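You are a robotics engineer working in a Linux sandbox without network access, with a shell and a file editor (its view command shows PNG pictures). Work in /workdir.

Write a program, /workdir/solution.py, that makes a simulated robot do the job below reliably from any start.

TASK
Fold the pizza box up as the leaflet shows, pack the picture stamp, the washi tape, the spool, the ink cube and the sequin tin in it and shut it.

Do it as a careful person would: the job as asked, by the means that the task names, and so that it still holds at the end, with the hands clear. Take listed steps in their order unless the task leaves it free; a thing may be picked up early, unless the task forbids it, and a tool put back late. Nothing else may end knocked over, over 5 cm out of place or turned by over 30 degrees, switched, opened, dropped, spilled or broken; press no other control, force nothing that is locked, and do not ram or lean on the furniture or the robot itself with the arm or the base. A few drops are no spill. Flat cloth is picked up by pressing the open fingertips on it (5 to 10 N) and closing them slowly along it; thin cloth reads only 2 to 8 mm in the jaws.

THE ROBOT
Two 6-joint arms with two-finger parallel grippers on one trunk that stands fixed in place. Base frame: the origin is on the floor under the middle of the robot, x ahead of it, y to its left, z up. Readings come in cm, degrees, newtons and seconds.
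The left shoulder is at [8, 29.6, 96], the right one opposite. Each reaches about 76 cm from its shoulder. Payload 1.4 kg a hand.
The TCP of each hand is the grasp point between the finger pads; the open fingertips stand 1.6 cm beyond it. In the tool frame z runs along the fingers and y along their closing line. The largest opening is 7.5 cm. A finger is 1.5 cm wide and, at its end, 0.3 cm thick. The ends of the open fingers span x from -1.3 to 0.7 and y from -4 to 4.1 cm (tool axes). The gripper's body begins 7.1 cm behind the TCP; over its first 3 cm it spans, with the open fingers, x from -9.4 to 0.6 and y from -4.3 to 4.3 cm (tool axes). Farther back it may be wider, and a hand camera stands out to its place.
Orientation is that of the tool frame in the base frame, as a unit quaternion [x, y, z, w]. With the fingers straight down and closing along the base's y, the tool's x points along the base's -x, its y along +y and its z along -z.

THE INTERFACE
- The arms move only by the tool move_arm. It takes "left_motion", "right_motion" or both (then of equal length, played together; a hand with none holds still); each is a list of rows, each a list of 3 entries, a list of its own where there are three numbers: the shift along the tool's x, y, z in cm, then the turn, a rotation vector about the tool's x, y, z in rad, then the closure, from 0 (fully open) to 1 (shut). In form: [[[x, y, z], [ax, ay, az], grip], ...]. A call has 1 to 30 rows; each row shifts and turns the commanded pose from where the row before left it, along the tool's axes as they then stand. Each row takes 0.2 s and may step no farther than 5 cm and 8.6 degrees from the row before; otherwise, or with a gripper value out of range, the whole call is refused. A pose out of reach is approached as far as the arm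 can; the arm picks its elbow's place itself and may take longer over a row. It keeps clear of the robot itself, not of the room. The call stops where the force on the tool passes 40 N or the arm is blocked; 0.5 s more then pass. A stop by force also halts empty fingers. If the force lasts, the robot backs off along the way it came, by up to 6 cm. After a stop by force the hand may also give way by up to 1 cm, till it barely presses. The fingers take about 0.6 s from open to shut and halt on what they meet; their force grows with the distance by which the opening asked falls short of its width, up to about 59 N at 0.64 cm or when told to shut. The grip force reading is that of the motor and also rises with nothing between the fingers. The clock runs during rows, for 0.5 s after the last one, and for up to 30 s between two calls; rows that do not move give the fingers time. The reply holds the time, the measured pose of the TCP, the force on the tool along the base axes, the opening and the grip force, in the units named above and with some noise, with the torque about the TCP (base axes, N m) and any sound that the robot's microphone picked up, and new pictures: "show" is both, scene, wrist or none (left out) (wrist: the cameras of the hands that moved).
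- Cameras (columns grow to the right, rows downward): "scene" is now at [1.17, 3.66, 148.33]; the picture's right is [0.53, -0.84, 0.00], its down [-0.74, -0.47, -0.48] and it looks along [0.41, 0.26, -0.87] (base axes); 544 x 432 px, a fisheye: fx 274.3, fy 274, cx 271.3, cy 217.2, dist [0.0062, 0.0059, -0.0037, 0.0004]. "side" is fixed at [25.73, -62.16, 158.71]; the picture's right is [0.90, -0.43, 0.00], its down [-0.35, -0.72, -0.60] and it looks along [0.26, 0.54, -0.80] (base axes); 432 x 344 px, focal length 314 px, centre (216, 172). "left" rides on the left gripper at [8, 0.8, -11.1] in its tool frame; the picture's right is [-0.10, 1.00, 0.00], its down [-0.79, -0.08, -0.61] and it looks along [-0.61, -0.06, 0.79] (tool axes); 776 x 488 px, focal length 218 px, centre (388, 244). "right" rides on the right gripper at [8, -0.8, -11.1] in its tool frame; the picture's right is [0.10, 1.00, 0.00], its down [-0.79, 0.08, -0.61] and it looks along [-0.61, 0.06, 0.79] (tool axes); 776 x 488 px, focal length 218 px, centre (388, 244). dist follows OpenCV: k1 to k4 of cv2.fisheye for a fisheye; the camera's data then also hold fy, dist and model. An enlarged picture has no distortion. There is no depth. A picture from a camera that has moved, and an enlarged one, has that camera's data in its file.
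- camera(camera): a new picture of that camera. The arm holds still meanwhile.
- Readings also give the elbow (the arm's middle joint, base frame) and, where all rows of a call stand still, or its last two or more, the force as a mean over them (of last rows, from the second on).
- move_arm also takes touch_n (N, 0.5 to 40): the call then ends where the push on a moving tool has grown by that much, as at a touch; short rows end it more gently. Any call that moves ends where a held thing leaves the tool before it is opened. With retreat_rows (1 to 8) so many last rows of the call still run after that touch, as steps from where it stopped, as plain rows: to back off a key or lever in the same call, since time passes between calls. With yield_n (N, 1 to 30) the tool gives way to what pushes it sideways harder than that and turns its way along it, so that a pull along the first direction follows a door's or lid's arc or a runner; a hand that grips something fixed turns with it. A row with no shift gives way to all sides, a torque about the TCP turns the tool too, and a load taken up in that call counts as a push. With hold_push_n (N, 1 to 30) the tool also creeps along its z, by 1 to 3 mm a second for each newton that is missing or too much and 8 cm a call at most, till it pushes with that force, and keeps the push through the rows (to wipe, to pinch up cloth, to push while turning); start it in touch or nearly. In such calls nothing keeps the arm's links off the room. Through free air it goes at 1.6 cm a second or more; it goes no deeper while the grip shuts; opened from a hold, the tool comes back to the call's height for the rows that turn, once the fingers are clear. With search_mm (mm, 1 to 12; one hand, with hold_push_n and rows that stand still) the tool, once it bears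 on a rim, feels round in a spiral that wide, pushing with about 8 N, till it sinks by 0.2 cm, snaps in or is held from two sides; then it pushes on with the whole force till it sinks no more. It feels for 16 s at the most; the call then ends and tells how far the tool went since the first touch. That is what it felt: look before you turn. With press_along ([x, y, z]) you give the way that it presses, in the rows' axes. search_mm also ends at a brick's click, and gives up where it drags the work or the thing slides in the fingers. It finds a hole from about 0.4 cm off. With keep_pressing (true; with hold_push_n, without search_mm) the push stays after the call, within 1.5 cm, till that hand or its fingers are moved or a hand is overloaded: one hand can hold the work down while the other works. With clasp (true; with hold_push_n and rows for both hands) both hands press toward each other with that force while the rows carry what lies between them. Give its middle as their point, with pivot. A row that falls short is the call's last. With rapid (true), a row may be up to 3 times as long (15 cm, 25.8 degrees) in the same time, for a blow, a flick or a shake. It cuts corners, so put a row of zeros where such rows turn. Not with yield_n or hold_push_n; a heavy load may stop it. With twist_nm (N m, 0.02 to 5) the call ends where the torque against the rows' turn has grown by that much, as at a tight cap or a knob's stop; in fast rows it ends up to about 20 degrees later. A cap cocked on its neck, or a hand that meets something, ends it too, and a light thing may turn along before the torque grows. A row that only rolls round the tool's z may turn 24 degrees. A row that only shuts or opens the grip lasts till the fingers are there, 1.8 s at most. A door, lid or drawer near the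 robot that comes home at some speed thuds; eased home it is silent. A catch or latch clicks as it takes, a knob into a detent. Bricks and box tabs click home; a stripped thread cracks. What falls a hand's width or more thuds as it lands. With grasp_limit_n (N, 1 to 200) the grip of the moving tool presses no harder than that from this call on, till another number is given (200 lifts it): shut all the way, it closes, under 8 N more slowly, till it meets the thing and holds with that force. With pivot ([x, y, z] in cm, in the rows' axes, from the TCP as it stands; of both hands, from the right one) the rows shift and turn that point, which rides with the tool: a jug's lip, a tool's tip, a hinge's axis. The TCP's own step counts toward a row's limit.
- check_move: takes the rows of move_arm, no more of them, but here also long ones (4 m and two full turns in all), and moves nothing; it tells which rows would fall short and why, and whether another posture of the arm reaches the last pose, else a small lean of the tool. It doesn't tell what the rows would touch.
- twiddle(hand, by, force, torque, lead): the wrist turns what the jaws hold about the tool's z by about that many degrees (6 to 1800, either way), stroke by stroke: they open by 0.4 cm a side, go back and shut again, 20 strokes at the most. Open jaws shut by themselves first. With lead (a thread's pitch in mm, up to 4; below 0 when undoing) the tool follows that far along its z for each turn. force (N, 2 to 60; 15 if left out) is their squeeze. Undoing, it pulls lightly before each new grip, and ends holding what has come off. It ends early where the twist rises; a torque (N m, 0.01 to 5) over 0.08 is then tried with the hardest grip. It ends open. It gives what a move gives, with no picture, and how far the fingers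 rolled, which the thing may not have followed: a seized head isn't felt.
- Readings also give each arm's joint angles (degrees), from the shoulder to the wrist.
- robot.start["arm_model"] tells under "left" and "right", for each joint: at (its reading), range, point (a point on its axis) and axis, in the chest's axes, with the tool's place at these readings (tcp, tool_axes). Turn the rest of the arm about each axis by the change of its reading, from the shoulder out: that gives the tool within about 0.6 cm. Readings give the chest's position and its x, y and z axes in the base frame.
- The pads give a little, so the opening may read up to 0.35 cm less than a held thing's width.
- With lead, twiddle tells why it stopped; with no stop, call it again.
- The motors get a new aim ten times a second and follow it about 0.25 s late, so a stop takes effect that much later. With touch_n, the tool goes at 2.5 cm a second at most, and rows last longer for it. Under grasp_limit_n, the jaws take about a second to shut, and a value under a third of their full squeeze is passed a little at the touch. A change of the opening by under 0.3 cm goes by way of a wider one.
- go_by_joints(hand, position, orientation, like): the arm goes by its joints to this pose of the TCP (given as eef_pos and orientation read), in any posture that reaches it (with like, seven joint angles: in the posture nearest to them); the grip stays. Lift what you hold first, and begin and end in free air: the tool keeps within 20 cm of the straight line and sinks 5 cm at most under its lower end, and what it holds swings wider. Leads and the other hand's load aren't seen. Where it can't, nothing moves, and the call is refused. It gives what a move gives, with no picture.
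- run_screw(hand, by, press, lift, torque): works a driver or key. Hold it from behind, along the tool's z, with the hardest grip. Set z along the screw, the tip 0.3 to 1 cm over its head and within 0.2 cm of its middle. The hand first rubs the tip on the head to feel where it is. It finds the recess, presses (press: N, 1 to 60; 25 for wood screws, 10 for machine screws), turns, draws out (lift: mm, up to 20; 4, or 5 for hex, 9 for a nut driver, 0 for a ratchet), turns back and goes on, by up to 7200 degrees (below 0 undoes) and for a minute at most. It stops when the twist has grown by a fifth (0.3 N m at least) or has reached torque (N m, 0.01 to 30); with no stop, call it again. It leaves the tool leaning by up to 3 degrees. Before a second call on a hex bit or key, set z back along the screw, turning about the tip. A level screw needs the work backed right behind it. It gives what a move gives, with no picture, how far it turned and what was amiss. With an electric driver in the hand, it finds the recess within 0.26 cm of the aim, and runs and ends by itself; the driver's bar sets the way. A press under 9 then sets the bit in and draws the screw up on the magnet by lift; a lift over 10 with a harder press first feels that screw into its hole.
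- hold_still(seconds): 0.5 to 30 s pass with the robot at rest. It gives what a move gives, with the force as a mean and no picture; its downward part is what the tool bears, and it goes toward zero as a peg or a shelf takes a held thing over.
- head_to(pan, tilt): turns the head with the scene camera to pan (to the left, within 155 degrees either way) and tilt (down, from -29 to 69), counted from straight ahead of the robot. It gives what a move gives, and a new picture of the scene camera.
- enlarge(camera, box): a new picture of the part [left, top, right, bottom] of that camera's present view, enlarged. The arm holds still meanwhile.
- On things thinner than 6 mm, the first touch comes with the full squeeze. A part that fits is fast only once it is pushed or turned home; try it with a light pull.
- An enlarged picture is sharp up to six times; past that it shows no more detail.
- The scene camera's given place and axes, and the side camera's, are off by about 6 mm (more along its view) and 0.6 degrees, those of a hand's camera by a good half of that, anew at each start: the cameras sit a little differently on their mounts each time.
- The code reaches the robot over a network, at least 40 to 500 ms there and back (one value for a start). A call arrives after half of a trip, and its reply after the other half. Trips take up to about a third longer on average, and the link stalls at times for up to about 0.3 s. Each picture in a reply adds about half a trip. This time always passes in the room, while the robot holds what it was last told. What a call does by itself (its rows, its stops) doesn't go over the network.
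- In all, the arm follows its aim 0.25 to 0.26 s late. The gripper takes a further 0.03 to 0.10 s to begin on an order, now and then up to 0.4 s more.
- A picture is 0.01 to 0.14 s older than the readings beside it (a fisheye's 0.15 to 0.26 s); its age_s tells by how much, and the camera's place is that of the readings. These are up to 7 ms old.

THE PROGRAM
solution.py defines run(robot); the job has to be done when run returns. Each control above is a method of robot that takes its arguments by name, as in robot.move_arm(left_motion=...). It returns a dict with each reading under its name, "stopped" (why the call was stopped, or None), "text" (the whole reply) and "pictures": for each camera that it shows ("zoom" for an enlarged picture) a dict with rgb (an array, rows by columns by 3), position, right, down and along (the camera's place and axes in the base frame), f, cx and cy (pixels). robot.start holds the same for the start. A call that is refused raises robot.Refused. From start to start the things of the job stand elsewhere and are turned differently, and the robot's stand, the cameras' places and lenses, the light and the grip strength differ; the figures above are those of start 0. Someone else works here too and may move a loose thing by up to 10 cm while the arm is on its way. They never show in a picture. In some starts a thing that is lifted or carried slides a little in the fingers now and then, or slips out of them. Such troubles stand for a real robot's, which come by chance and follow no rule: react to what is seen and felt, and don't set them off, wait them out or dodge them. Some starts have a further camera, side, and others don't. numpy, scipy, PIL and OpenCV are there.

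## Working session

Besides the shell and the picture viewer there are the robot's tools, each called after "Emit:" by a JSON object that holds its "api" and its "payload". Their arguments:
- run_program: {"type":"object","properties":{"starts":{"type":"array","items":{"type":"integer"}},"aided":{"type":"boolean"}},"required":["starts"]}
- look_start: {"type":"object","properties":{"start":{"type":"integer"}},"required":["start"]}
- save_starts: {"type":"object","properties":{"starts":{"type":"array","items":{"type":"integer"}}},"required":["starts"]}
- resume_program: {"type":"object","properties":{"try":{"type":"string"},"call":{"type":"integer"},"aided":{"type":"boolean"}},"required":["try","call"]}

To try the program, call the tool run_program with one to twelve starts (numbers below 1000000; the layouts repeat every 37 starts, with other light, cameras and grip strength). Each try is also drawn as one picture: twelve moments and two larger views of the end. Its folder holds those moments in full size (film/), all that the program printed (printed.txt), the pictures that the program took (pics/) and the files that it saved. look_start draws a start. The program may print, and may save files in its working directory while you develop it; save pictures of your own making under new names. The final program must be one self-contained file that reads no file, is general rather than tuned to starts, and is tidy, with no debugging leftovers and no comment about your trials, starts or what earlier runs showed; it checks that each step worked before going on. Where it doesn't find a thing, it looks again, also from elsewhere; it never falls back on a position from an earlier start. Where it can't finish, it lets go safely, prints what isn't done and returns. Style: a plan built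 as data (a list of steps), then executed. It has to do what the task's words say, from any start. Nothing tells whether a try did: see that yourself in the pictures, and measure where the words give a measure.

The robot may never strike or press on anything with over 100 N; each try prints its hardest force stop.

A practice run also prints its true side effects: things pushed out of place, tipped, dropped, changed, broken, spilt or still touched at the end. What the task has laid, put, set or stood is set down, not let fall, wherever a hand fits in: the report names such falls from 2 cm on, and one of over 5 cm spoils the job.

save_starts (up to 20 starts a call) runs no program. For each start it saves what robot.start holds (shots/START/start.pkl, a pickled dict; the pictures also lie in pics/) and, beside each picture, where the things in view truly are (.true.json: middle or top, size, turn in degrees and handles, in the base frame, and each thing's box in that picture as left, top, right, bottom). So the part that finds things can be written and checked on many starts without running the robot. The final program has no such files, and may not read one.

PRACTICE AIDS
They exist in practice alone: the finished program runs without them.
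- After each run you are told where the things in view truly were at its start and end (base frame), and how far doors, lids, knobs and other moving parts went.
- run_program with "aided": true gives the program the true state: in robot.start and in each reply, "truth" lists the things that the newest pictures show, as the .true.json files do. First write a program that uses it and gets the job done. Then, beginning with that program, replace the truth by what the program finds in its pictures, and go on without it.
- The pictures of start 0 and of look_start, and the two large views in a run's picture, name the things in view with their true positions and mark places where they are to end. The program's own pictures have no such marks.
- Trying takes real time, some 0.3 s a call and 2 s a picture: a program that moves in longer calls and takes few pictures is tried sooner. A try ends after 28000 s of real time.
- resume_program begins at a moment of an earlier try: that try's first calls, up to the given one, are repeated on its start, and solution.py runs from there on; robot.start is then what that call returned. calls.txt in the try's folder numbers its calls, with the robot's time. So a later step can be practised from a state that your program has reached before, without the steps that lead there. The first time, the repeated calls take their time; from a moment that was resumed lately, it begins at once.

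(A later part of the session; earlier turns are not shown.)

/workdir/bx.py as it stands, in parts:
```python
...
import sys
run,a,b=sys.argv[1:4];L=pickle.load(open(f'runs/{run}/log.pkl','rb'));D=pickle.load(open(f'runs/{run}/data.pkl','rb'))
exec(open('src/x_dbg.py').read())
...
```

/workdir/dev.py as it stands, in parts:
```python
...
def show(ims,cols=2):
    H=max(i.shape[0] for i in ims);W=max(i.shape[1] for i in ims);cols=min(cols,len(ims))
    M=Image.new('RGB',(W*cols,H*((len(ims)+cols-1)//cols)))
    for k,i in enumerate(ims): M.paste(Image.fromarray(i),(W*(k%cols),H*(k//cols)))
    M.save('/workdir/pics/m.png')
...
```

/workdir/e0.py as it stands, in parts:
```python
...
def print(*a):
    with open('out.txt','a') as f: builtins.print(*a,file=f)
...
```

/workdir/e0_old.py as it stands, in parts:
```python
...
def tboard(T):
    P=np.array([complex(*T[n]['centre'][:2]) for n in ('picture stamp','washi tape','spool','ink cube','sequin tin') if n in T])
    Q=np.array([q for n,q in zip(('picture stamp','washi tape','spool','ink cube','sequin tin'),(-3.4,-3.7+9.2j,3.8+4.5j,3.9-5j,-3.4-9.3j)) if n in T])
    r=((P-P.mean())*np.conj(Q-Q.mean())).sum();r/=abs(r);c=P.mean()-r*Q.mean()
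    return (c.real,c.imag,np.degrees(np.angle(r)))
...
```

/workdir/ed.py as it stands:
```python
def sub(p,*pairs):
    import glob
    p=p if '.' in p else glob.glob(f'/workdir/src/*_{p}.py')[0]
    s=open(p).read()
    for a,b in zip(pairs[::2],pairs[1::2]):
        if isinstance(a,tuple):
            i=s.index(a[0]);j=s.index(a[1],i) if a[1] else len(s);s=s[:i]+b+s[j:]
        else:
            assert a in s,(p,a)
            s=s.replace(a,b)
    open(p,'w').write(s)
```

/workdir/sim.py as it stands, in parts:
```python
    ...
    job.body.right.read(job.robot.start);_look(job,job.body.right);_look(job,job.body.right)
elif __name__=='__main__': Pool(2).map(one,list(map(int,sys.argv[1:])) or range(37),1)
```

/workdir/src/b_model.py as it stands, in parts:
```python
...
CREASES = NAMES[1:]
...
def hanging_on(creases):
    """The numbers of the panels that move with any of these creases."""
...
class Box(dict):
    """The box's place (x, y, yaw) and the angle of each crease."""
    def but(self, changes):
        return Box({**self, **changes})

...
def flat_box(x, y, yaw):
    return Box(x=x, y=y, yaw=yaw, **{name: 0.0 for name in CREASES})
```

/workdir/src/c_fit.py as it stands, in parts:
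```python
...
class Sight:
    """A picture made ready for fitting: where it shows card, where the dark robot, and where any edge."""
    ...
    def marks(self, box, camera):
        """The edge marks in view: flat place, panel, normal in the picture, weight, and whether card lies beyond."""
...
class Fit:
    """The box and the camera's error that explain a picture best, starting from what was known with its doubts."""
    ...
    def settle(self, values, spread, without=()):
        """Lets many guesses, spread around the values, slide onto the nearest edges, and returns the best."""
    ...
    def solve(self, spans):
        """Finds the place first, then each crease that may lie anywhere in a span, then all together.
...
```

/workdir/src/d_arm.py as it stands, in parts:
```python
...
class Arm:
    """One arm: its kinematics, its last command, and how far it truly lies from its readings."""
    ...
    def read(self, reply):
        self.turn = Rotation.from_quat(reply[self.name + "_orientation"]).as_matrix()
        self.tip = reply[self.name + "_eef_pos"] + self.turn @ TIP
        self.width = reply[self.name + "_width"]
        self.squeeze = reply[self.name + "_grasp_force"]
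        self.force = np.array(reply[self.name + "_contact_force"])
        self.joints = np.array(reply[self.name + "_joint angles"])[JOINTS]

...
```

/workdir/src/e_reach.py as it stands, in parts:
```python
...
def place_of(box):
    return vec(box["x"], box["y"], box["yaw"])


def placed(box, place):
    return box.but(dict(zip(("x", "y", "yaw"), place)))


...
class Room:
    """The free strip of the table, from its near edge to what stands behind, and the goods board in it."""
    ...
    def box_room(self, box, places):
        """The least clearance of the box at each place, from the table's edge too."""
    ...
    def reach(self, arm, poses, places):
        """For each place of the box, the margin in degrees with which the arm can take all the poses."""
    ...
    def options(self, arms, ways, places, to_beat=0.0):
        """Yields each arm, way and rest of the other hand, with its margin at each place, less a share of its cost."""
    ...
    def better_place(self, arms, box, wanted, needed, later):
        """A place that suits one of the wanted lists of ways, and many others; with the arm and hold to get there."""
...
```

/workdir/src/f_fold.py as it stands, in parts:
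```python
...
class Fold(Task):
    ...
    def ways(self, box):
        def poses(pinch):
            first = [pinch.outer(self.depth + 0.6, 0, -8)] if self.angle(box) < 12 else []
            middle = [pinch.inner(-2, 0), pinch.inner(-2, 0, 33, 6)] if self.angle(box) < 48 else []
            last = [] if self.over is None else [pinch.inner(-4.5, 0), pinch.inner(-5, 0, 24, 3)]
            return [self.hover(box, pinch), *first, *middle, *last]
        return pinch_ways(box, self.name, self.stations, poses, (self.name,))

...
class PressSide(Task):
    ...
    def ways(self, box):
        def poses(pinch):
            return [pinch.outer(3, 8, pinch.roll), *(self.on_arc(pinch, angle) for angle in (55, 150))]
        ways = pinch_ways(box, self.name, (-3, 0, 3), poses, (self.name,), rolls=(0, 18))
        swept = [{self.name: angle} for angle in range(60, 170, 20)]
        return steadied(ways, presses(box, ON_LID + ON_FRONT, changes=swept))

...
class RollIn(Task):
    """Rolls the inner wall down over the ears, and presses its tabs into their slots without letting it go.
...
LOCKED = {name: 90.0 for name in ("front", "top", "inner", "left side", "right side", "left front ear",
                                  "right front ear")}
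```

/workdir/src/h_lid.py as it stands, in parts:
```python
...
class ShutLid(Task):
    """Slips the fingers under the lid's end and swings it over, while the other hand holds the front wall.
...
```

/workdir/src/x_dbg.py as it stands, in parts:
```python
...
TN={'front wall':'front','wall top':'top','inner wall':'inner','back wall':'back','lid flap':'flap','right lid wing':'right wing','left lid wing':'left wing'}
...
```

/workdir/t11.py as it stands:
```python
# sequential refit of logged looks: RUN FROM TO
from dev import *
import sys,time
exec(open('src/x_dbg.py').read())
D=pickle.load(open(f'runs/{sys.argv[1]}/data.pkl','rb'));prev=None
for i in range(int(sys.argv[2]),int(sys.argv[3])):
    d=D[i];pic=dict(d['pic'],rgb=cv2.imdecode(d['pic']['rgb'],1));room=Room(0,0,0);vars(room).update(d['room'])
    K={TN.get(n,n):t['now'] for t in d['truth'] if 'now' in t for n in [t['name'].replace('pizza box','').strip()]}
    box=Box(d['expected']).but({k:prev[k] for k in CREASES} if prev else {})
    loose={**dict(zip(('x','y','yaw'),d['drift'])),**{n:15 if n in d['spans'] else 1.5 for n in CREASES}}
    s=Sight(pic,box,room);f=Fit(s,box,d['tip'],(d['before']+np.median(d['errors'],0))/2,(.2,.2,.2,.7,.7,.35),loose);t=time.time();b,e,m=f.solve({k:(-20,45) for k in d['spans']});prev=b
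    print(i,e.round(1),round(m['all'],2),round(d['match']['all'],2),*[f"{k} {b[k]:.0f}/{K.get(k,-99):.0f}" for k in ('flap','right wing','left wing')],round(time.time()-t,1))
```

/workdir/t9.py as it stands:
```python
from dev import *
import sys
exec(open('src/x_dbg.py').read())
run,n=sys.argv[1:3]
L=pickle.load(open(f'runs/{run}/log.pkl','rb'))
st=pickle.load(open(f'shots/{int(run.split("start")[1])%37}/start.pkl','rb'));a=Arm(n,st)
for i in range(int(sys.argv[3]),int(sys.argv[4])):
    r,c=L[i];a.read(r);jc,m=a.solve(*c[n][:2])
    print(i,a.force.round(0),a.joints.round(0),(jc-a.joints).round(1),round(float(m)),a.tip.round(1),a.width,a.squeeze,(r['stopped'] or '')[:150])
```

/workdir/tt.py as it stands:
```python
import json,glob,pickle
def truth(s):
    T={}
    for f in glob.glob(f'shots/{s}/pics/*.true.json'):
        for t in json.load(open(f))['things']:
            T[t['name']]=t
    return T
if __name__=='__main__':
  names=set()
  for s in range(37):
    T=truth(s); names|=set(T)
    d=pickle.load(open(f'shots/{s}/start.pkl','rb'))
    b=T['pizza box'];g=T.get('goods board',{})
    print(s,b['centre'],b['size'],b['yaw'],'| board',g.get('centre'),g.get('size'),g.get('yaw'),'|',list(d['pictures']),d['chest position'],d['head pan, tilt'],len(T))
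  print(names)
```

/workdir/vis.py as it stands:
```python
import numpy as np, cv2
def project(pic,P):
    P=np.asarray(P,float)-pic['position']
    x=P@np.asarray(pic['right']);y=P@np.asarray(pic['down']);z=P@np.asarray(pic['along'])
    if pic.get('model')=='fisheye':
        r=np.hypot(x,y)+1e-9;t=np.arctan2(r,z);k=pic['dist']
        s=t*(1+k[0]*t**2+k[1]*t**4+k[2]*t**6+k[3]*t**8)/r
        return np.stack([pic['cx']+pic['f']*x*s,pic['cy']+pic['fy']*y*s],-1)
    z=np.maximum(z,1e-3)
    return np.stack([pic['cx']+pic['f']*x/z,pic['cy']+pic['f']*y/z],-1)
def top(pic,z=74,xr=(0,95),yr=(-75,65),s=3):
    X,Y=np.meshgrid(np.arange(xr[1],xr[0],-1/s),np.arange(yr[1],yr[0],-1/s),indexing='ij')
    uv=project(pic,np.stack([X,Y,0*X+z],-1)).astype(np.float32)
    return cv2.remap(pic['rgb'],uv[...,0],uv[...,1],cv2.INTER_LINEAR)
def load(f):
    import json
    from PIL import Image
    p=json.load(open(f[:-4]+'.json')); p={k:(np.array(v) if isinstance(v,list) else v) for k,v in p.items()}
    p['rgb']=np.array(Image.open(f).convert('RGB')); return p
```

View /workdir/pics/m.png

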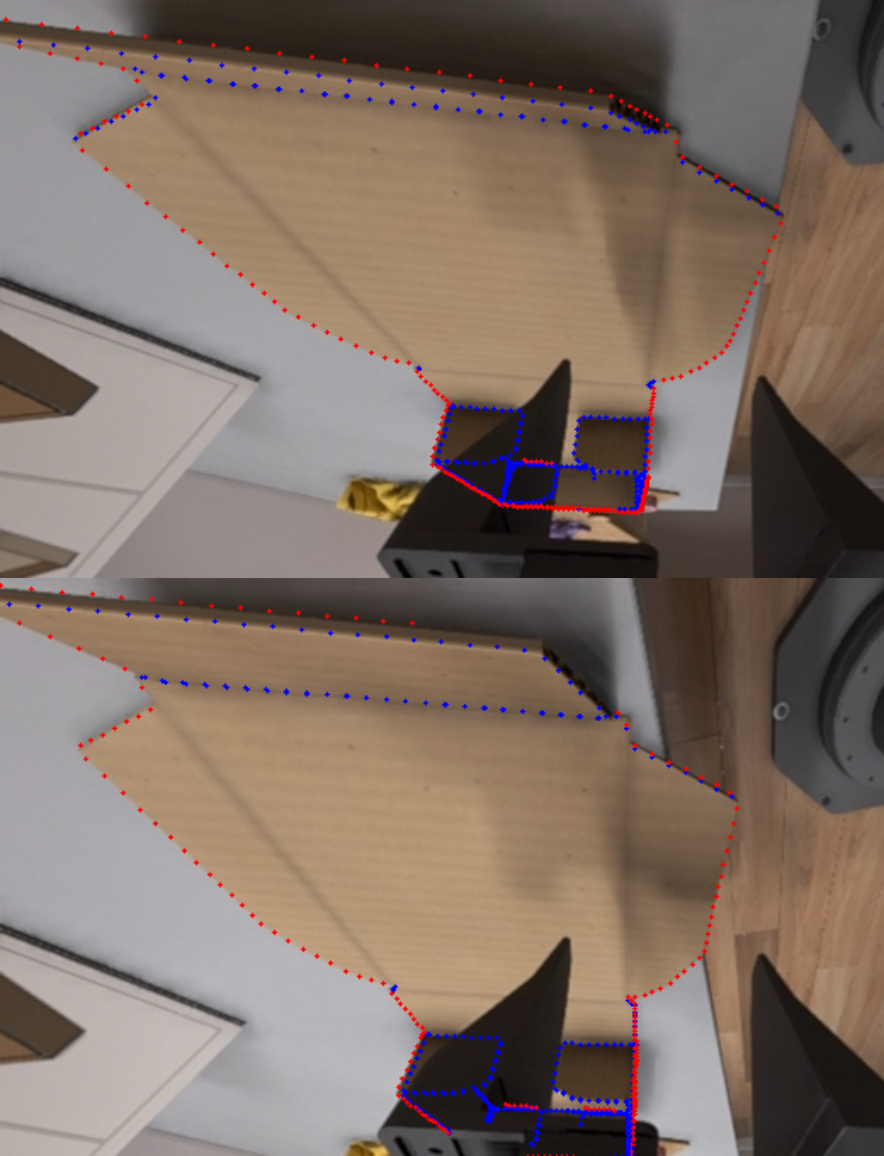

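```bash
cd /workdir && cat > p.py <<'EOF'
from ed import sub
sub('fit','''    def settle(self, values, spread, without=()):''','''    def settle(self, values, spread, without=(), silhouette=False):''',
'''        flat, panel, normal, weight, on_card = (column[~np.isin(marks[1], hanging_on(without))] for column in marks)
''','''        skipped = np.isin(marks[1], hanging_on(without)) | marks[4] & silhouette
        flat, panel, normal, weight, on_card = (column[~skipped] for column in marks)
''',
('''        While the match is poor''','''            for name in CREASES * (1'''),'''        While the match is poor it starts again from the box's silhouette alone.
        """
        found = []
        for without, silhouette in ((spans, False), (spans, True), ((), True)):
            values = self.settle(self.values, 1.0, without, silhouette)
''',
'''            found.append(self.settle(self.settle(values, 0.3), 0.1))''','''            found.append(self.settle(self.settle(values, 0.3, (), silhouette), 0.1))''')
EOF
python3 p.py; python3 t11.py 093_start5 69 84
cat > ev2.py <<'EOF'
# refit all logged looks of runs; compare errors with logged
from dev import *
import sys,time
from multiprocessing import Pool
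exec(open('src/x_dbg.py').read());cv2.setNumThreads(1)
def one(c):
    run,i,d=c;pic=dict(d['pic'],rgb=cv2.imdecode(d['pic']['rgb'],1));room=Room(0,0,0);vars(room).update(d['room'])
    K={TN.get(n,n):t['now'] for t in d['truth'] if 'now' in t for n in [t['name'].replace('pizza box','').strip()]}
    box=Box(d['expected']);loose={**dict(zip(('x','y','yaw'),d['drift'])),**{n:15 if n in d['spans'] else 1.5 for n in CREASES}}
    s=Sight(pic,box,room);f=Fit(s,box,d['tip'],(d['before']+np.median(d['errors'],0))/2,(.2,.2,.2,.7,.7,.35),loose);t=time.time();b,e,m=f.solve(d['spans'])
    return run,i,{k:(b[k]-K[k],d['box'][k]-K[k]) for k in K},m.get('all',0),d['match']['all'],time.time()-t
if __name__=='__main__':
    C=[(run,i,d) for run in sys.argv[1:] for i,d in enumerate(pickle.load(open(f'runs/{run}/data.pkl','rb'))) if d['errors'] and .65<d['match'].get('all',0)<=.88]
    R=Pool(2).map(one,C)
    for run,i,E,m,m0,t in R:
        o=[f'{k} {a:.0f} was {b:.0f}' for k,(a,b) in E.items() if abs(abs(a)-abs(b))>3]
        if o: print(run,i,round(m,2),round(m0,2),*o)
    print(len(R),np.mean([r[5] for r in R]),np.mean([abs(np.array(v)) for r in R for v in r[2].values()],0))
EOF
python3 ev2.py 093_start0 093_start2 093_start12 093_start35
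```

```text
69 [ 0.1 -0.1  0.2 -0.2 -1.8 -0.8] 0.74 0.73 flap 57/58 right wing 0/0 left wing -1/0 0.8
70 [ 0.1 -0.1  0.2 -0.1 -1.5 -0.8] 0.71 0.71 flap 57/58 right wing 0/1 left wing -1/0 2.2
71 [ 0.1 -0.1  0.2 -0.1 -1.4 -0.8] 0.74 0.74 flap 56/58 right wing -1/1 left wing -1/0 2.3
72 [ 0.1 -0.1  0.3 -0.2 -1.2 -0.8] 0.76 0.74 flap 57/58 right wing 2/1 left wing -1/0 2.3
73 [ 0.1 -0.1  0.3 -0.2 -1.2 -0.8] 0.74 0.74 flap 56/57 right wing 1/1 left wing -1/0 2.4
74 [ 0.  -0.1  0.2 -0.1 -0.7 -0.7] 0.74 0.74 flap 58/57 right wing 1/1 left wing -1/0 0.8
75 [ 0.  -0.1  0.2  0.  -0.5 -0.8] 0.76 0.83 flap 58/57 right wing 2/1 left wing -0/0 2.2
76 [ 0.  -0.1  0.1  0.1 -0.7 -0.8] 0.77 0.81 flap 58/57 right wing 2/1 left wing -0/0 2.1
77 [ 0.1 -0.1  0.1  0.1 -0.7 -0.8] 0.76 0.8 flap 58/57 right wing 1/1 left wing -0/0 2.3
78 [ 0.1 -0.1  0.1 -0.  -0.7 -0.8] 0.75 0.85 flap 58/57 right wing 1/1 left wing -0/0 2.3
79 [ 0.1 -0.1  0.1  0.1 -0.6 -0.8] 0.74 0.85 flap 58/57 right wing 2/1 left wing -0/0 2.3
80 [ 0.1 -0.1  0.1 -0.2 -0.7 -0.8] 0.75 0.79 flap 58/57 right wing 2/1 left wing -1/0 2.4
81 [ 0.1 -0.1  0.1 -0.  -0.7 -0.8] 0.76 0.83 flap 58/57 right wing 2/1 left wing -0/0 2.4
82 [ 0.1 -0.1  0.1  0.  -0.6 -0.8] 0.75 0.82 flap 58/57 right wing 2/1 left wing -0/0 2.4
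83 [ 0.1 -0.1  0.1 -0.  -0.7 -0.8] 0.75 0.72 flap 57/57 right wing 1/1 left wing -1/0 2.4Traceback (most recent call last):
  File "/workdir/ev2.py", line 13, in <module>
    C=[(run,i,d) for run in sys.argv[1:] for i,d in enumerate(pickle.load(open(f'runs/{run}/data.pkl','rb'))) if d['errors'] and .65<d['match'].get('all',0)<=.88]
                                                                          ~~~~^^^^^^^^^^^^^^^^^^^^^^^^^^^^^
FileNotFoundError: [Errno 2] No such file or directory: 'runs/093_start35/data.pkl'
```

```bash
cd /workdir && python3 ev2.py 093_start0 093_start2 093_start12 093_start10; cat t7.py; tail -22 runs/093_start10/out.txt | cut -c1-140; echo; tail -32 runs/093_start34/out.txt | cut -c1-140
```

```text
093_start0 78 0.67 0.87 front -4 was -1 left side 5 was 2
093_start0 102 0.83 0.79 back 4 was -0
093_start2 30 0.87 0.87 left back ear 12 was 8
093_start2 58 0.82 0.78 left wing 3 was -8
093_start2 98 0.87 0.88 flap 0 was -5
120 2.5538006007671354 [1.35 1.35]
from dev import *
import dev,sys
exec('def tboard'+open('e0_old.py').read().split('def tboard')[1].split('def calib')[0])
s=35
st=pickle.load(open(f'shots/{s}/start.pkl','rb'));arms=[Arm(a,st) for a in('left','right')]
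box=placed(truebox(s),(39,-28,168)).but({'left side':88,'right side':88,'left back ear':91,'right back ear':91});room=Room(18.5,53.5,tboard(truth(s)))
o=placed(box,(0,0,0));here=place_of(box);print(room.board)
moves=np.array(list(product(range(-22,23,2),range(-36,37,3),range(-110,111,10))),float)
P=here+moves[room.box_room(o,here+moves)>1.5];print(len(P),P.min(0),P.max(0))
fg=dev.forearm_gap
for nm,o2 in (('left front ear',o),('right front ear',o),('right front ear',o.but({'left front ear':88}))):
  W=TurnEar(nm,82,157).ways(o2)
  for add in (0,20):
    dev.forearm_gap=lambda *a:fg(*a)+add
    res={}
    for m,arm,way,rest in room.options(arms,W,P):
        k=(arm.name,way.key)
        if m.max()>res.get(k,(-99,))[0]: res[k]=(float(m.max().round(1)),P[m.argmax()].round().tolist(),rest.key[1:])
    print(nm,add,res)
  print('   alone',{(a.name,w.key):float(room.reach(a,w.poses,P).max().round(1)) for a in arms for w in W})
 L34 c267/215 t513 r m0.9 y -29 Lbear 75 Rfear -5!=-13
 L35 c273/220 t532 r m0.9 Lbear 91 Rfear -5!=-13
 L36 c277/223 t537 l m1.0 front 0 Rfear -6!=-13
 L37 c281/226 t546 r m1.0 Rfear -7
 L38 c287/231 t563 r m1.0 x 43 Lfear 76
 L39 c293/236 t581 r m0.9 Lfear 88
shift right ('right side', 0, 1, 0, 0) [ 43. -28. 185.] [ 45. -28. 205.]
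 L41 c304/245 t604 l m1.0 x 44 yaw 204
 L42 c308/248 t614 r m1.0 y -28 Rfear -10
 L43 c314/253 t631 r m0.9 Rfear 74
  !! 254 stopped in row 4 (right hand): the force on the tool passed  []
 L44 c321/259 t649 r m0.9 Rside 84 Rfear 90
done: turn the ears in
shift right ('right side', 0, 1, 0, 0) [ 44. -28. 202.] [ 44. -25. 202.]
 L46 c331/267 t672 r m0.9 y -25
  !! 273 stopped in row 5 (right hand): the force on the tool passed  []
 L48 c353/287 t707 r m0.9 top 4 inner 3
 L49 c355/288 t713 r m1.0 y -26
  !! 294 None ['left hand out of reach, approached as far as the arm can: row 30 (row 30: joint ']
 L51 c366/297 t744 l m0.9 front 43 top 7 inner 2!=9 top 7!=1
done: raise the front wall
stopped, as the inner wall cannot be reached; not done: roll the inner wall into its slots, stand the wings and the flap up, pack the goods,

 L85 c642/539 t1263 r m0.9 lid 0 flap 65
done: stand the wings and the flap up
 spot 644 ink cube [39.2  2.4 74.8] [ 0.5 -1.2]
 L86 c649/544 t1284 r m0.9 Lfear 100!=90
 overhang -0.02
 L87 c655/548 t1294 r m1.0 y -18 Lfear 100!=90
 spot 656 ink cube [ 38.9 -12.4  74.3] [ 0.  -0.5]
 spot 659 spool [43.4 11.9 74.8] [ 0.9 -0.5]
 L88 c664/554 t1318 r m0.9 Lside 91 Lfear 101!=90
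 overhang -0.82
 L89 c670/558 t1328 r m0.9 Rfear 85 Lfear 101!=90
 spot 671 spool [ 39.4 -17.1  74.3] [ 0.2 -0.2]
 spot 674 washi tape [39.1 19.9 74.8] [1.4 0.2]
 spot 677 washi tape [38.8 19.  74.8] [ 1.1 -0.7]
 spot 679 washi tape [38.9 19.2 74.8] [ 1.2 -0.5]
 L90 c685/568 t1354 r m0.9 Lfear 101!=90
 overhang -0.5
 L91 c691/572 t1365 r m1.0 Lfear 101!=90
 spot 692 washi tape [ 38.5 -22.9  74.3] [-0.1 -0.2]
 spot 695 sequin tin [30.9  2.1 74.8] [ 0.7 -0.8]
 L92 c700/578 t1384 r m0.9 Lfear 101!=90
 overhang -0.34
 L93 c706/582 t1394 r m1.0 Lfear 101!=90
 spot 707 sequin tin [ 33.4 -14.2  74.3] [ 0.1 -0.5]
 spot 709 picture stamp [35.3 10.4 74.8] [ 1.3 -0.8]
 overhang -0.99
 spot 721 picture stamp [ 33.  -19.7  74.3] [-0.1 -0.3]
done: pack the goods
 L96 c724/593 t1431 l m0.8 Lfear 99!=90
 L98 c735/602 t1464 r m0.9 back 14
done: raise the back wall
stopped, as the lid cannot be reached; not done: shut the lid, press the tabs home
```

```bash
cd /workdir && cat > t7.py <<'EOF'
from dev import *
import dev,sys
exec('def tboard'+open('e0_old.py').read().split('def tboard')[1].split('def calib')[0])
def probe(s,box,room,task):
    st=pickle.load(open(f'shots/{s}/start.pkl','rb'));arms=[Arm(a,st) for a in('left','right')]
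    o=placed(box,(0,0,0));here=place_of(box);print(s,here.round(),vars(room),room.box_room(o,here[None]))
    moves=np.array(list(product(range(-22,23,2),range(-36,37,3),range(-110,111,10))),float)
    P=here+moves[room.box_room(o,here+moves)>1.5];print(len(P),P.min(0).round(),P.max(0).round())
    W=task.ways(o);res={}
    for m,arm,way,rest in room.options(arms,W,P):
        k=(arm.name,way.key)
        if m.max()>res.get(k,(-99,))[0]: res[k]=(float(m.max().round(1)),int((m>.5).sum()),P[m.argmax()].round().tolist(),rest and rest.key[1:])
    for k in res: print('  ',k,res[k])
    print('   alone',{(a.name[0],w.key):(float(m.max().round()),P[m.argmax()].round().tolist(),len(w.rests or [])) for a in arms for w in W for m in [room.reach(a,w.poses,P)] if m.max()>-5})
    r=room.better_place(arms,box,[W],None,[]);print(r and (r[0].name,r[1].key,r[2]))
if __name__=='__main__':
    d=pickle.load(open('runs/093_start10/data.pkl','rb'))[-1];room=Room(0,0,0);vars(room).update(d['room']);print({k:round(v) for k,v in d['box'].items()})
    probe(10,Box(d['box']),room,RollIn())
    box=flat_box(35.6,-17.5,177).but(LOCKED).but({'back':14,'flap':65,'left wing':93,'right wing':93,'left back ear':91,'right back ear':91})
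    probe(34,box,Room(18,53,tboard(truth(34))),ShutLid())
EOF
python3 t7.py; sed -n 1,127p src/g_find.py | grep -n -i -A12 "def find_layout" | head -40
```

```text
{'x': 44, 'y': -26, 'yaw': 202, 'front': 43, 'top': 7, 'inner': 2, 'back': 1, 'lid': 0, 'flap': -1, 'right side': 85, 'right front ear': 89, 'right back ear': 92, 'right wing': 1, 'left side': 89, 'left front ear': 88, 'left back ear': 91, 'left wing': -1}
10 [ 44. -26. 202.] {'near': np.float64(34.0), 'far': np.float64(69.0), 'board': array([ 54. ,   7.5, 102. ]), 'barred': set()} [3.16]
176 [ 42. -38. 132.] [ 56. -20. 212.]
   alone {('r', (5.6, -1, 0, 0)): (30.0, [44.0, -32.0, 202.0], 207), ('r', (5.6, -1, 7, 0)): (34.0, [46.0, -29.0, 192.0], 207), ('r', (5.6, -1, 14, 0)): (35.0, [48.0, -26.0, 192.0], 207)}
None
34 [ 36. -18. 177.] {'near': 18, 'far': 53, 'board': (np.float64(37.17887393487355), np.float64(9.834860378301054), np.float64(-24.71589438550756)), 'barred': set()} [3.14]
201 [ 28. -36. 147.] [ 42. -18. 207.]
   ('right', (0, 1, 0, 0)) (4.4, 2, [38.0, -18.0, 167.0], (0, -1, 36, 0))
   ('right', (0, 1, 15, 0)) (8.5, 11, [36.0, -18.0, 177.0], (0, -1, 36, 0))
   ('right', (0, 1, 28, 0)) (9.8, 11, [42.0, -18.0, 177.0], (0, -1, 22, 0))
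   alone {('r', (0, 1, 0, 0)): (4.0, [38.0, -18.0, 167.0], 6), ('r', (0, 1, 15, 0)): (9.0, [36.0, -18.0, 177.0], 6), ('r', (0, 1, 28, 0)): (13.0, [42.0, -20.0, 177.0], 6)}
('right', ('right side', 0, -1, 0, 0), array([ 41.6, -17.5, 177. ]))
24:def find_layout(pic):
25-    """The flat blank and the room around it, from the head camera; None if they do not show."""
26-    step = 0.5
27-    points, logs = from_above(pic, (10, -80), (90, 70), TABLE, step)
28-    x, y = points[..., 0], points[..., 1]
29-    warmth, light = logs[..., 0] - logs[..., 2], logs[..., 1]
30-    middle = (x > 38) & (x < 62) & (abs(y) < 35)
31-    plain = np.median(logs[middle & (warmth < np.percentile(warmth[middle], 25))], 0)
32-    warmth, light = warmth - plain[0] + plain[2], light - plain[1]
33-    warmth *= 0.55 / np.clip(np.percentile(warmth[middle], 90), 0.2, 0.6)
34-    grey = (abs(warmth) < 0.2) & (light > -0.45)
35-    near = x[np.argmax(np.convolve(grey[:, abs(y[0] + 5) < 40].mean(1) > 0.15, np.ones(16), "valid") == 16), 0]
36-    left = y[0, grey[(x[:, 0] > near) & (x[:, 0] < near + 45)].mean(0) > 0.35].max(initial=0)
```

```bash
cd /workdir && cat > t12.py <<'EOF'
from t7 import *
box=flat_box(35.6,-17.5,177).but(LOCKED).but({'back':14,'flap':65,'left wing':93,'right wing':93,'left back ear':91,'right back ear':91})
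st=pickle.load(open(f'shots/34/start.pkl','rb'));arms=[Arm(a,st) for a in('left','right')]
room=Room(18,53,tboard(truth(34)));o=placed(box,(0,0,0));here=place_of(box)[None]
W=ShutLid().ways(o)
for w in W[:3]: print(w.key,[float(room.reach(arms[1],[p],here)[0].round()) for p in w.poses])
for r in W[0].rests: print(r.key,r.cost,[float(room.reach(arms[0],[p],here)[0].round()) for p in r.poses])
d=pickle.load(open('runs/093_start10/data.pkl','rb'))[-1];vars(room).update(d['room']);box=Box(d['box']);o=placed(box,(0,0,0))
for here in ((41,-20,202),(41,-17,202),(41,-17,170)):
  for w in RollIn().ways(o): print(here,w.key,[float(room.reach(arms[0],[p],np.array([here],float))[0].round()) for p in w.poses])
EOF
python3 t12.py; python3 - <<'EOF'
import pickle,numpy as np
L=pickle.load(open('/workdir/runs/093_start34/log.pkl','rb'));r=L[-1][0]
print([(t['name'][10:],t['now']) for t in r['truth'] if 'now' in t])
EOF
grep -c shift runs/093_start34/out.txt; grep -n -B2 -A22 'done: turn the ears' runs/093_start35/out.txt | cut -c1-150
```

```text
(0, 1, 0, 0) [-7.0, 9.0, 10.0, 18.0, 34.0, 30.0]
(0, 1, 15, 0) [9.0, 24.0, 27.0, 31.0, 21.0, 12.0]
(0, 1, 28, 0) [9.0, 9.0, 14.0, 16.0, 6.0, -3.0]
('front', 0, 1, 0, 0) 0.0 [-8.0, -8.0, -10.0, -21.0, -11.0]
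('front', 0, 1, 22, 0) 2.2 [-60.0, -60.0, -33.0, -41.0, -30.0]
('front', 0, 1, 36, 0) 3.6 [-60.0, -60.0, -53.0, -56.0, -45.0]
('front', 0, -1, 0, 0) 0.0 [-11.0, 5.0, 18.0, 48.0, 32.0]
('front', 0, -1, 22, 0) 2.2 [32.0, 20.0, 15.0, 28.0, 29.0]
('front', 0, -1, 36, 0) 3.6 [20.0, 20.0, 11.0, 16.0, 21.0]
(41, -20, 202) (-5.6, 1, 0, 0) [-60.0, 6.0, 11.0, -60.0]
(41, -20, 202) (-5.6, 1, 7, 0) [-60.0, 2.0, 8.0, -60.0]
(41, -20, 202) (-5.6, 1, 14, 0) [-60.0, -2.0, 5.0, -60.0]
(41, -20, 202) (5.6, -1, 0, 0) [-60.0, 2.0, 37.0, 2.0]
(41, -20, 202) (5.6, -1, 7, 0) [-60.0, -8.0, 27.0, 10.0]
(41, -20, 202) (5.6, -1, 14, 0) [-60.0, -17.0, 18.0, 14.0]
(41, -17, 202) (-5.6, 1, 0, 0) [-7.0, 3.0, 9.0, 10.0]
(41, -17, 202) (-5.6, 1, 7, 0) [-60.0, -1.0, 6.0, 7.0]
(41, -17, 202) (-5.6, 1, 14, 0) [-60.0, -6.0, 2.0, -60.0]
(41, -17, 202) (5.6, -1, 0, 0) [3.0, 2.0, 37.0, 16.0]
(41, -17, 202) (5.6, -1, 7, 0) [7.0, -8.0, 27.0, 16.0]
(41, -17, 202) (5.6, -1, 14, 0) [10.0, -17.0, 18.0, 16.0]
(41, -17, 170) (-5.6, 1, 0, 0) [-60.0, -42.0, -29.0, -60.0]
(41, -17, 170) (-5.6, 1, 7, 0) [-60.0, -45.0, -32.0, -60.0]
(41, -17, 170) (-5.6, 1, 14, 0) [-60.0, -49.0, -60.0, -60.0]
(41, -17, 170) (5.6, -1, 0, 0) [-60.0, 24.0, 36.0, 8.0]
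(41, -17, 170) (5.6, -1, 7, 0) [7.0, 25.0, 47.0, 27.0]
(41, -17, 170) (5.6, -1, 14, 0) [22.0, 25.0, 47.0, 40.0]
[('lid flap', 65.9), ('right lid wing', 96.7), ('lid', -1.3), ('left lid wing', 90.0), ('right back ear', 91.6), ('back wall', 15.1), ('left back ear', 90.0), ('right side', 88.9), ('left side', 89.2)]
8
42- L48 c344/278 t682 r m1.0 Rfear 74
43- L51 c359/290 t714 r m0.9 Rfear 88
44:done: turn the ears in
45-shift right ('left side', 0, 1, 0, 0) [ 34. -30. 186.] [ 33. -30. 186.]
46- L53 c370/299 t739 r m0.9 x 33
47- L54 c381/309 t760 r m0.9 y -31 inner 3
48- L55 c392/319 t782 r m0.9 y -32
49-shift right ('left side', 0, 1, 0, 0) [ 33. -32. 186.] [ 30. -29. 196.]
50- L57 c400/325 t799 r m0.9 x 31 y -29 yaw 194
51-  !! 329 stopped in row 12 (left hand): the force on the tool passed  []
52- L59 c412/335 t832 l m0.9 x 33 y -37 top 4
53-shift right ('left side', 0, 1, 0, 0) [ 33. -37. 193.] [ 32. -28. 198.]
54- L60 c415/337 t848 r m1.0 front 3
55- L61 c421/342 t859 r m1.0 y -28 yaw 198
56-  !! 346 stopped in row 13 (left hand): the force on the tool passed  []
57-  !! 347 stopped in row 3 (left hand): the force on the tool passed i []
58- L63 c431/350 t879 l m0.9 y -30 inner 8
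59-  !! 355 stopped in row 14 (left hand): the force on the tool passed  []
60-  !! 356 stopped in row 2 (left hand): the force on the tool passed i []
61- L66 c443/359 t899 l m0.9 y -31
62-shift right ('left side', 0, 1, 0, 0) [ 33. -31. 197.] [ 31. -29. 197.]
63- L68 c452/366 t922 r m1.0 x 31 y -29
64-  !! 370 stopped in row 14 (left hand): the force on the tool passed  []
65- L70 c464/376 t954 l m1.0 x 33 y -36
66-shift right ('left side', 0, 1, 0, 0) [ 33. -36. 196.] [ 30. -28. 196.]
```

```bash
cd /workdir && python3 t9.py 093_start35 left 326 331 | cut -c1-130; python3 t9.py 093_start35 left 344 347 | cut -c1-130;  python3 t9.py 093_start35 right 345 346 | cut -c1-130; python3 - <<'EOF'
import pickle,numpy as np
L=pickle.load(open('/workdir/runs/093_start35/log.pkl','rb'))
print(L[345][0]['text'][:700])
for i in (344,345): print([(t['name'],t['centre'],t.get('yaw'),t.get('now')) for t in L[i][0]['truth'] if t['name'] in('pizza box','goods board','pizza box inner wall') or 'pizza' not in t['name']])
EOF
ls runs/093_start35/pics | wc -l; ls runs/093_start35/pics | sed -n 160,175p; sed -n 419,426p runs/093_start35/calls.txt | cut -c1-200
```

```text
326 [ 0. -0.  1.] [-26. -10. 111.  57.  86.  -6.] [-0.3  0.3 -0.1 -0.1 -0.5 -0.3] 4 [31.6 41.6 97.7] 7.45 0.0 
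327 [-4.  5.  2.] [  56.   31.  108.   16.   67. -110.] [-0.2 -0.2  0.1 -0.1 -0.1 -0.2] 8 [ 30.4 -12.   81.1] 7.45 0.0 
328 [1. 1. 7.] [  54.   36.  122.  -10.   61. -109.] [ 1.   3.  -3.3 -2.4  0.9 -0.7] 8 [ 29.5 -11.   76. ] 3.47 0.1 stopped in row
329 [-2.  6.  1.] [  61.   52.   63.   43.   69. -106.] [-0.5  2.2 -4.4 17.1  4.1 -1.5] 10 [ 32.4 -22.5  84.1] 3.48 1.0 
330 [ 5. -7.  1.] [  61.   57.   51.   65.   74. -108.] [-0.7 -3.4  7.7 -4.8 -0.7 -0.1] 10 [ 31.3 -17.7  82.6] 3.47 0.0 
344 [-1.  3.  0.] [  56.   28.  113.   12.   68. -106.] [-0.1  0.2 -0.6  0.6 -0.2  0.2] 12 [ 29.9 -11.1  82. ] 7.47 0.2 
345 [0. 1. 7.] [  55.   35.  128.  -19.   64. -105.] [ 0.8  3.2 -5.   0.9  0.9  0.2] 13 [ 28.9 -10.2  76. ] 3.46 0.1 stopped in ro
346 [ 2. -3. -0.] [  56.   35.  122.   -8.   66. -104.] [  4.3  15.2 -56.4  63.5   8.1   1.1] 15 [ 29.1 -10.6  76. ] 3.46 0.0 stop
345 [-0.  1.  4.] [-17.  35. 114.  32.  93. -95.] [-0.1  0.1  0.1 -0.3 -0.2 -0.1] 23 [ 37.8 -45.3  74.3] 5.02 0.1 stopped in row 1
clock: 873.3
left_eef_pos: [29.02, -9.06, 77.19]
left_orientation: [0.925, 0.091, -0.065, 0.363]
left_contact_force: [0.5, 1.3, 6.6]
left_moment: [0.18, 0.16, 0.07]
left_width: 3.46
left_grasp_force: 0.1
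left_joint angles: [55.2, 34.6, 0.0, 128.1, -18.8, 64.2, -105.1]
left_elbow: [15.87, 15.75, 117.61]
right_eef_pos: [37.86, -45.22, 75.89]
right_orientation: [-0.628, 0.778, -0.007, -0.022]
right_contact_force: [-0.2, 0.7, 4.5]
right_moment: [0.1, 0.03, 0.0]
right_width: 5.02
right_grasp_force: 0.1
right_joint angles: [-17.1, 35.0, 0.0, 114.1, 31.7, 92.6, -94.9]
right_elbow: [22.56, -35.45, 117.59]
left joints allow a turn about the tool's z of: [10.0, -230.0]
chest position: [-0.0, -0.01, 96
[('pizza box', [31.9, -28.0, 74.2], -160.0, None), ('picture stamp', [43.1, 7.2, 75.9], -79.0, None), ('washi tape', [52.2, 8.3, 75.7], -85.0, None), ('spool', [48.3, 0.5, 76.3], -85.0, None), ('ink cube', [38.8, -0.6, 75.8], -94.0, None), ('sequin tin', [33.9, 6.4, 75.9], -85.0, None), ('pizza box inner wall', [26.0, -12.2, 75.1], None, 7.9)]
[('pizza box', [31.9, -28.0, 74.2], -160.0, None), ('picture stamp', [43.1, 7.2, 75.9], -79.0, None), ('washi tape', [52.2, 8.3, 75.7], -85.0, None), ('spool', [48.3, 0.5, 76.3], -85.0, None), ('ink cube', [38.8, -0.6, 75.8], -94.0, None), ('sequin tin', [33.9, 6.4, 75.9], -85.0, None), ('pizza box inner wall', [26.0, -12.2, 75.1], None, 7.9)]
382
342_right.png
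350_left.json
350_left.png
354_right.json
354_right.png
361_right.json
361_right.png
367_right.json
367_right.png
373_right.json
373_right.png
380_left.json
380_left.png
384_right.json
384_right.png
391_right.json
419 855.8 s move_arm
420 858.9 s move_arm
421 859.0 s camera
422 861.1 s move_arm
423 863.7 s move_arm
424 869.8 s move_arm
425 869.9 s camera
426 873.3 s move_arm
```

```bash
cd /workdir && for s in 34 35; do sed -n '/done: raise the front/,/done: roll/p' runs/093_start$s/out.txt | cut -c1-150; done; sed -n '/done: pack/,$p' runs/093_start35/out.txt | cut -c1-150; python3 - <<'EOF'
import pickle,numpy as np
for s in (34,35,10):
  L=pickle.load(open(f'/workdir/runs/093_start{s}/log.pkl','rb'))
  for i,(r,c) in enumerate(L):
    for l in r['text'].split('\n'):
        if 'out of reach' in l: n=l.split()[0];print(s,i,l[58:190],r[n+'_joint angles'])
EOF
```

```text
done: raise the front wall
shift right ('left side', 0, 1, 0, 0) [ 31. -30. 181.] [ 30. -21. 196.]
 L67 c466/381 t931 r m0.9 y -20 yaw 196
  )) 399 click, click
  !! 402 None ['left hand out of reach, approached as far as the arm can: row 7 (row 7: the arm ']
  !! 403 None ['left hand out of reach, approached as far as the arm can: row 6 (row 6: joint 4 ']
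  !! 404 None ['left hand out of reach, approached as far as the arm can: row 4 (row 4: the arm ']
shift right ('left side', 0, 1, 0, 0) [ 32. -26. 189.] [ 38. -20. 179.]
 L69 c494/407 t999 r m1.0 y -26 yaw 190 front 92 top 81 inner 97 Lside 88 Lfear 101 Lfear 101!=90
 L70 c500/412 t1014 r m1.0 x 37 y -20 yaw 179
done: roll the inner wall into its slots
done: raise the front wall
shift right ('left side', 0, 1, 0, 0) [ 34. -29. 194.] [ 30. -23. 194.]
 L87 c551/446 t1200 r m1.0 Lside 85 top 9!=2 inner 3!=9
 L88 c558/452 t1211 r m0.9 x 31 y -23
 L89 c562/455 t1222 l m1.0 inner 3!=9 top 8!=2
  !! 494 stopped in row 2 (left hand): the held thing left the tool;  []
  !! 497 None ['left hand out of reach, approached as far as the arm can: row 8 (row 8: the arm ']
  !! 498 None ['left hand out of reach, approached as far as the arm can: row 6 (row 6: joint 4 ']
  !! 499 None ['left hand out of reach, approached as far as the arm can: row 4 (row 4: the arm ']
shift right ('left side', 0, 1, 0, 0) [ 32. -27. 188.] [ 30. -21. 198.]
 L90 c609/501 t1310 r m1.0 y -24 yaw 189 front 57 top 42 inner 67 Lside 90 top 42!=52
 L91 c615/506 t1326 r m1.0 y -21 yaw 198
 L92 c619/509 t1337 l m0.9 inner 68!=62 top 43!=52
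  )) 528 click, click
 L93 c642/531 t1380 l m1.0 y -22 yaw 189 front 91 top 93 inner 94
done: roll the inner wall into its slots
done: pack the goods
 L125 c920/753 t1916 l m1.0 Lfear 83!=90
 L126 c923/755 t1923 r m1.0 Lfear 83!=90
 L127 c931/762 t1949 r m1.0 x 32 back 13 Lfear 83!=90
done: raise the back wall
shift right ('left side', 0, 1, 0, 0) [ 32. -19. 195.] [ 40. -16. 185.]
 L128 c935/765 t1966 r m0.9 Lfear 83!=90
 L129 c942/771 t1982 l m1.0 x 41 y -16 yaw 185
 L131 c950/777 t2008 l m0.9 back 91 lid 49 top 91!=84 Rfear 83!=90
 L132 c953/779 t2022 l m0.9 x 42 y -15 yaw 190 top 91!=84 Rbear 93!=107 Lbear 91!=106
 L133 c957/782 t2034 l m0.8 x 43 y -14 lid 46 flap 150 Rbear 94 Rwing 93 top 91!=84 flap 150!=72 Rbear 94!=102 Rfear 83!=90 Lbear 92!=102
 L134 c960/784 t2048 l m0.9 back 39 flap 92 lid 47!=30 flap 92!=64 top 91!=84 Lfear 83!=90 Rfear 82!=90
shift right ('right side', -3, 1, 0, 0) [ 42. -14. 191.] [ 40. -17. 191.]
 L135 c963/786 t2067 r m0.8 Rfear 83!=90 top 91!=84
 L136 c970/792 t2082 l m0.9 x 40 y -16 lid 39 top 91!=84 Rfear 84!=90 flap 91!=65
 L137 c973/794 t2088 r m0.7 flap 91!=65 Rfear 84!=90 lid 37!=29
 L138 c977/797 t2101 l m0.8 back 92 lid 60 top 91!=84 flap 91!=67 Rfear 82!=90
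 L139 c980/799 t2111 l m0.8 back 96 flap 89 lid 59!=66 flap 89!=65 top 91!=84
 L140 c984/802 t2120 l m0.9 back 92 lid 69 flap 100 top 91!=84 Rfear 83!=90
 L141 c986/803 t2126 l m0.9 flap 106 top 91!=84 Rfear 83!=90
 L142 c991/807 t2134 l m0.9 x 41 yaw 193 lid 85 flap 95 top 91!=84 Rfear 83!=90
 L143 c996/811 t2157 l m0.9 y -14 top 91!=84 Rfear 83!=90 Lfear 84!=90
done: shut the lid
 L144 c999/813 t2169 r m0.7 top 91!=84 Lfear 84!=90 Rfear 83!=90
 L145 c1006/819 t2188 r m0.8 top 91!=84 Lfear 83!=90 Rfear 83!=90
done: press the tabs home
34 238  row 6 (row 6: the arm would meet the other arm; short by 0.3 cm and 8.0 degrees) [28.1, 23.0, 0.0, 127.5, 32.9, 89.8, -33.8]
34 401 row 7 (row 7: the arm can't take that pose from this posture; short by 1.4 cm and 2.0 degrees) [65.1, 83.8, 0.0, 17.6, 75.9, 101.6, -108.1]
34 402 row 6 (row 6: joint 4 at its end (1 is at the shoulder); short by 0.4 cm and 7.0 degrees) [62.5, 68.9, 0.0, 20.0, 85.3, 92.4, -110.9]
34 403 row 4 (row 4: the arm can't take that pose from this posture; short by 0.2 cm and 7.0 degrees) [62.2, 68.3, 0.0, 19.7, 84.3, 92.3, -111.3]
35 496 row 8 (row 8: the arm can't take that pose from this posture; short by 0.7 cm and 1.0 degrees) [64.3, 81.7, 0.0, 17.1, 77.9, 96.0, -109.0]
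35 497 row 6 (row 6: joint 4 at its end (1 is at the shoulder); short by 0.3 cm and 6.0 degrees) [62.2, 68.9, 0.0, 18.1, 84.7, 89.9, -111.2]
35 498 row 4 (row 4: the arm can't take that pose from this posture; short by 0.4 cm and 7.0 degrees) [62.3, 68.9, 0.0, 18.1, 84.4, 90.2, -111.3]
10 293 row 30 (row 30: joint 3 at its end (1 is at the shoulder); short by 0.8 cm and 1.0 degrees) [57.6, 69.7, 0.0, 28.3, 67.9, 116.0, 72.4]
```

```bash
cd /workdir && ls runs/093_start35/pics | grep -E "^(95|99|100)[0-9]_.*png" | tr '\n' ' '; python3 - <<'EOF'
from dev import *
exec(open('src/x_dbg.py').read())
L=pickle.load(open(f'/workdir/runs/093_start35/log.pkl','rb'))
for i in list(range(772,785))+list(range(794,813,2))+[len(L)-1]:
    r=L[i][0];K={TN.get(n,n):t['now'] for t in r['truth'] if 'now' in t for n in [t['name'].replace('pizza box','').strip()]}
    print(i,np.round(r['right_contact_force']),np.round(r['left_contact_force']),*[f"{k} {K[k]:.0f}" for k in ('back','lid','flap','right wing','left wing','right back ear','left back ear','right side','left side','front','top') if k in K and (i in(772,len(L)-1) or k[:4] in('back','lid','flap') or 'wing' in k or 'ear' in k)])
show([np.array(Image.open(f'runs/093_start35/pics/{n}_left.png'))[:400,110:670] for n in (950,953,957,996)],2)
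EOF
```

```text
1001_right.png 1009_left.png 954_left.png 955_left.png 957_left.png 997_right.png 772 [-1.  3.  0.] [-3.  3.  1.] flap 63 right side 89 left side 89 front 90 top 86
773 [ 3. -3. -1.] [-1.  2.  1.] lid 7 flap 63 right wing 95 left wing 90
774 [ 5. -4.  0.] [-1.  2.  1.] lid 11 flap 63 right wing 95 left wing 90
775 [ 2. -2. -1.] [ 1. -2.  1.] lid 8 flap 63 right wing 95 left wing 90
776 [-2. -3. 12.] [-0.  0.  0.] back 91 lid 51 right back ear 92 left back ear 92
777 [ -5. -13.  25.] [-1.  5.  1.] back 91 lid 50 right back ear 107 left back ear 106
778 [-2. -6. 20.] [ 1.  0. -3.] back 91 lid 50 flap 63 right wing 95 right back ear 107 left back ear 106
779 [-1. -5. 18.] [-4.  4. -1.] back 91 lid 50 flap 63 right wing 95 left wing 90 right back ear 106 left back ear 106
780 [-1. -5. 17.] [0. 2. 3.] back 91 lid 53 flap 110 right wing 95 left wing 90 right back ear 98 left back ear 98
781 [-6. -6. 30.] [-0. -0.  1.] back 91 lid 48 flap 72 right back ear 102 left back ear 102
782 [-4.  3. -0.] [-0.  0. -1.] lid 30 flap 64 right wing 95 left wing 90
783 [-3.  2.  0.] [ 3. -2. -0.] lid 30 flap 64 right wing 95 left wing 90
784 [-1.  1.  1.] [-1. -1. -2.] back 48 lid 30 flap 64 right wing 95 left wing 90 right back ear 94 left back ear 93
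794 [ 3. -2.  0.] [-2.  1. -0.] lid 35 flap 65 right wing 95 left wing 90
796 [-3. -4. 16.] [-1.  0.  2.] back 91 lid 62 flap 67 right back ear 94
798 [-1. -4. 12.] [-0.  1. -2.] back 91 lid 66 flap 65 right wing 95 right back ear 94 left back ear 93
800 [-1. -2. 10.] [-5.  9.  1.] back 91 lid 67 flap 100 right back ear 94 left back ear 93
802 [-2. -1. 10.] [-3.  6.  1.] back 90 lid 72 flap 106 right back ear 94
804 [ -5. -10.  25.] [-2.  5. -0.] back 91 lid 79 flap 108 right back ear 94
806 [-5. -6. 22.] [ 3. -3. -1.] back 91 lid 85 flap 94 right back ear 94 left back ear 94
808 [-2. -3. 19.] [0. 0. 6.] back 91 lid 85 flap 94 right back ear 94
810 [-2.  2. -0.] [ 2. -3. -1.] back 87 flap 91 right back ear 91
812 [-5. -4. -0.] [2. 1. 0.] lid 88 flap 91 right wing 95 left wing 90
819 [ 3. -1.  1.] [1. 0. 0.] back 87 lid 88 right wing 95 left wing 90 right back ear 89 left back ear 90 right side 89 left side 89Traceback (most recent call last):
  File "<stdin>", line 7, in <module>
    fp = builtins.open(filename, "rb")
FileNotFoundError: [Errno 2] No such file or directory: 'runs/093_start35/pics/950_left.png'
```

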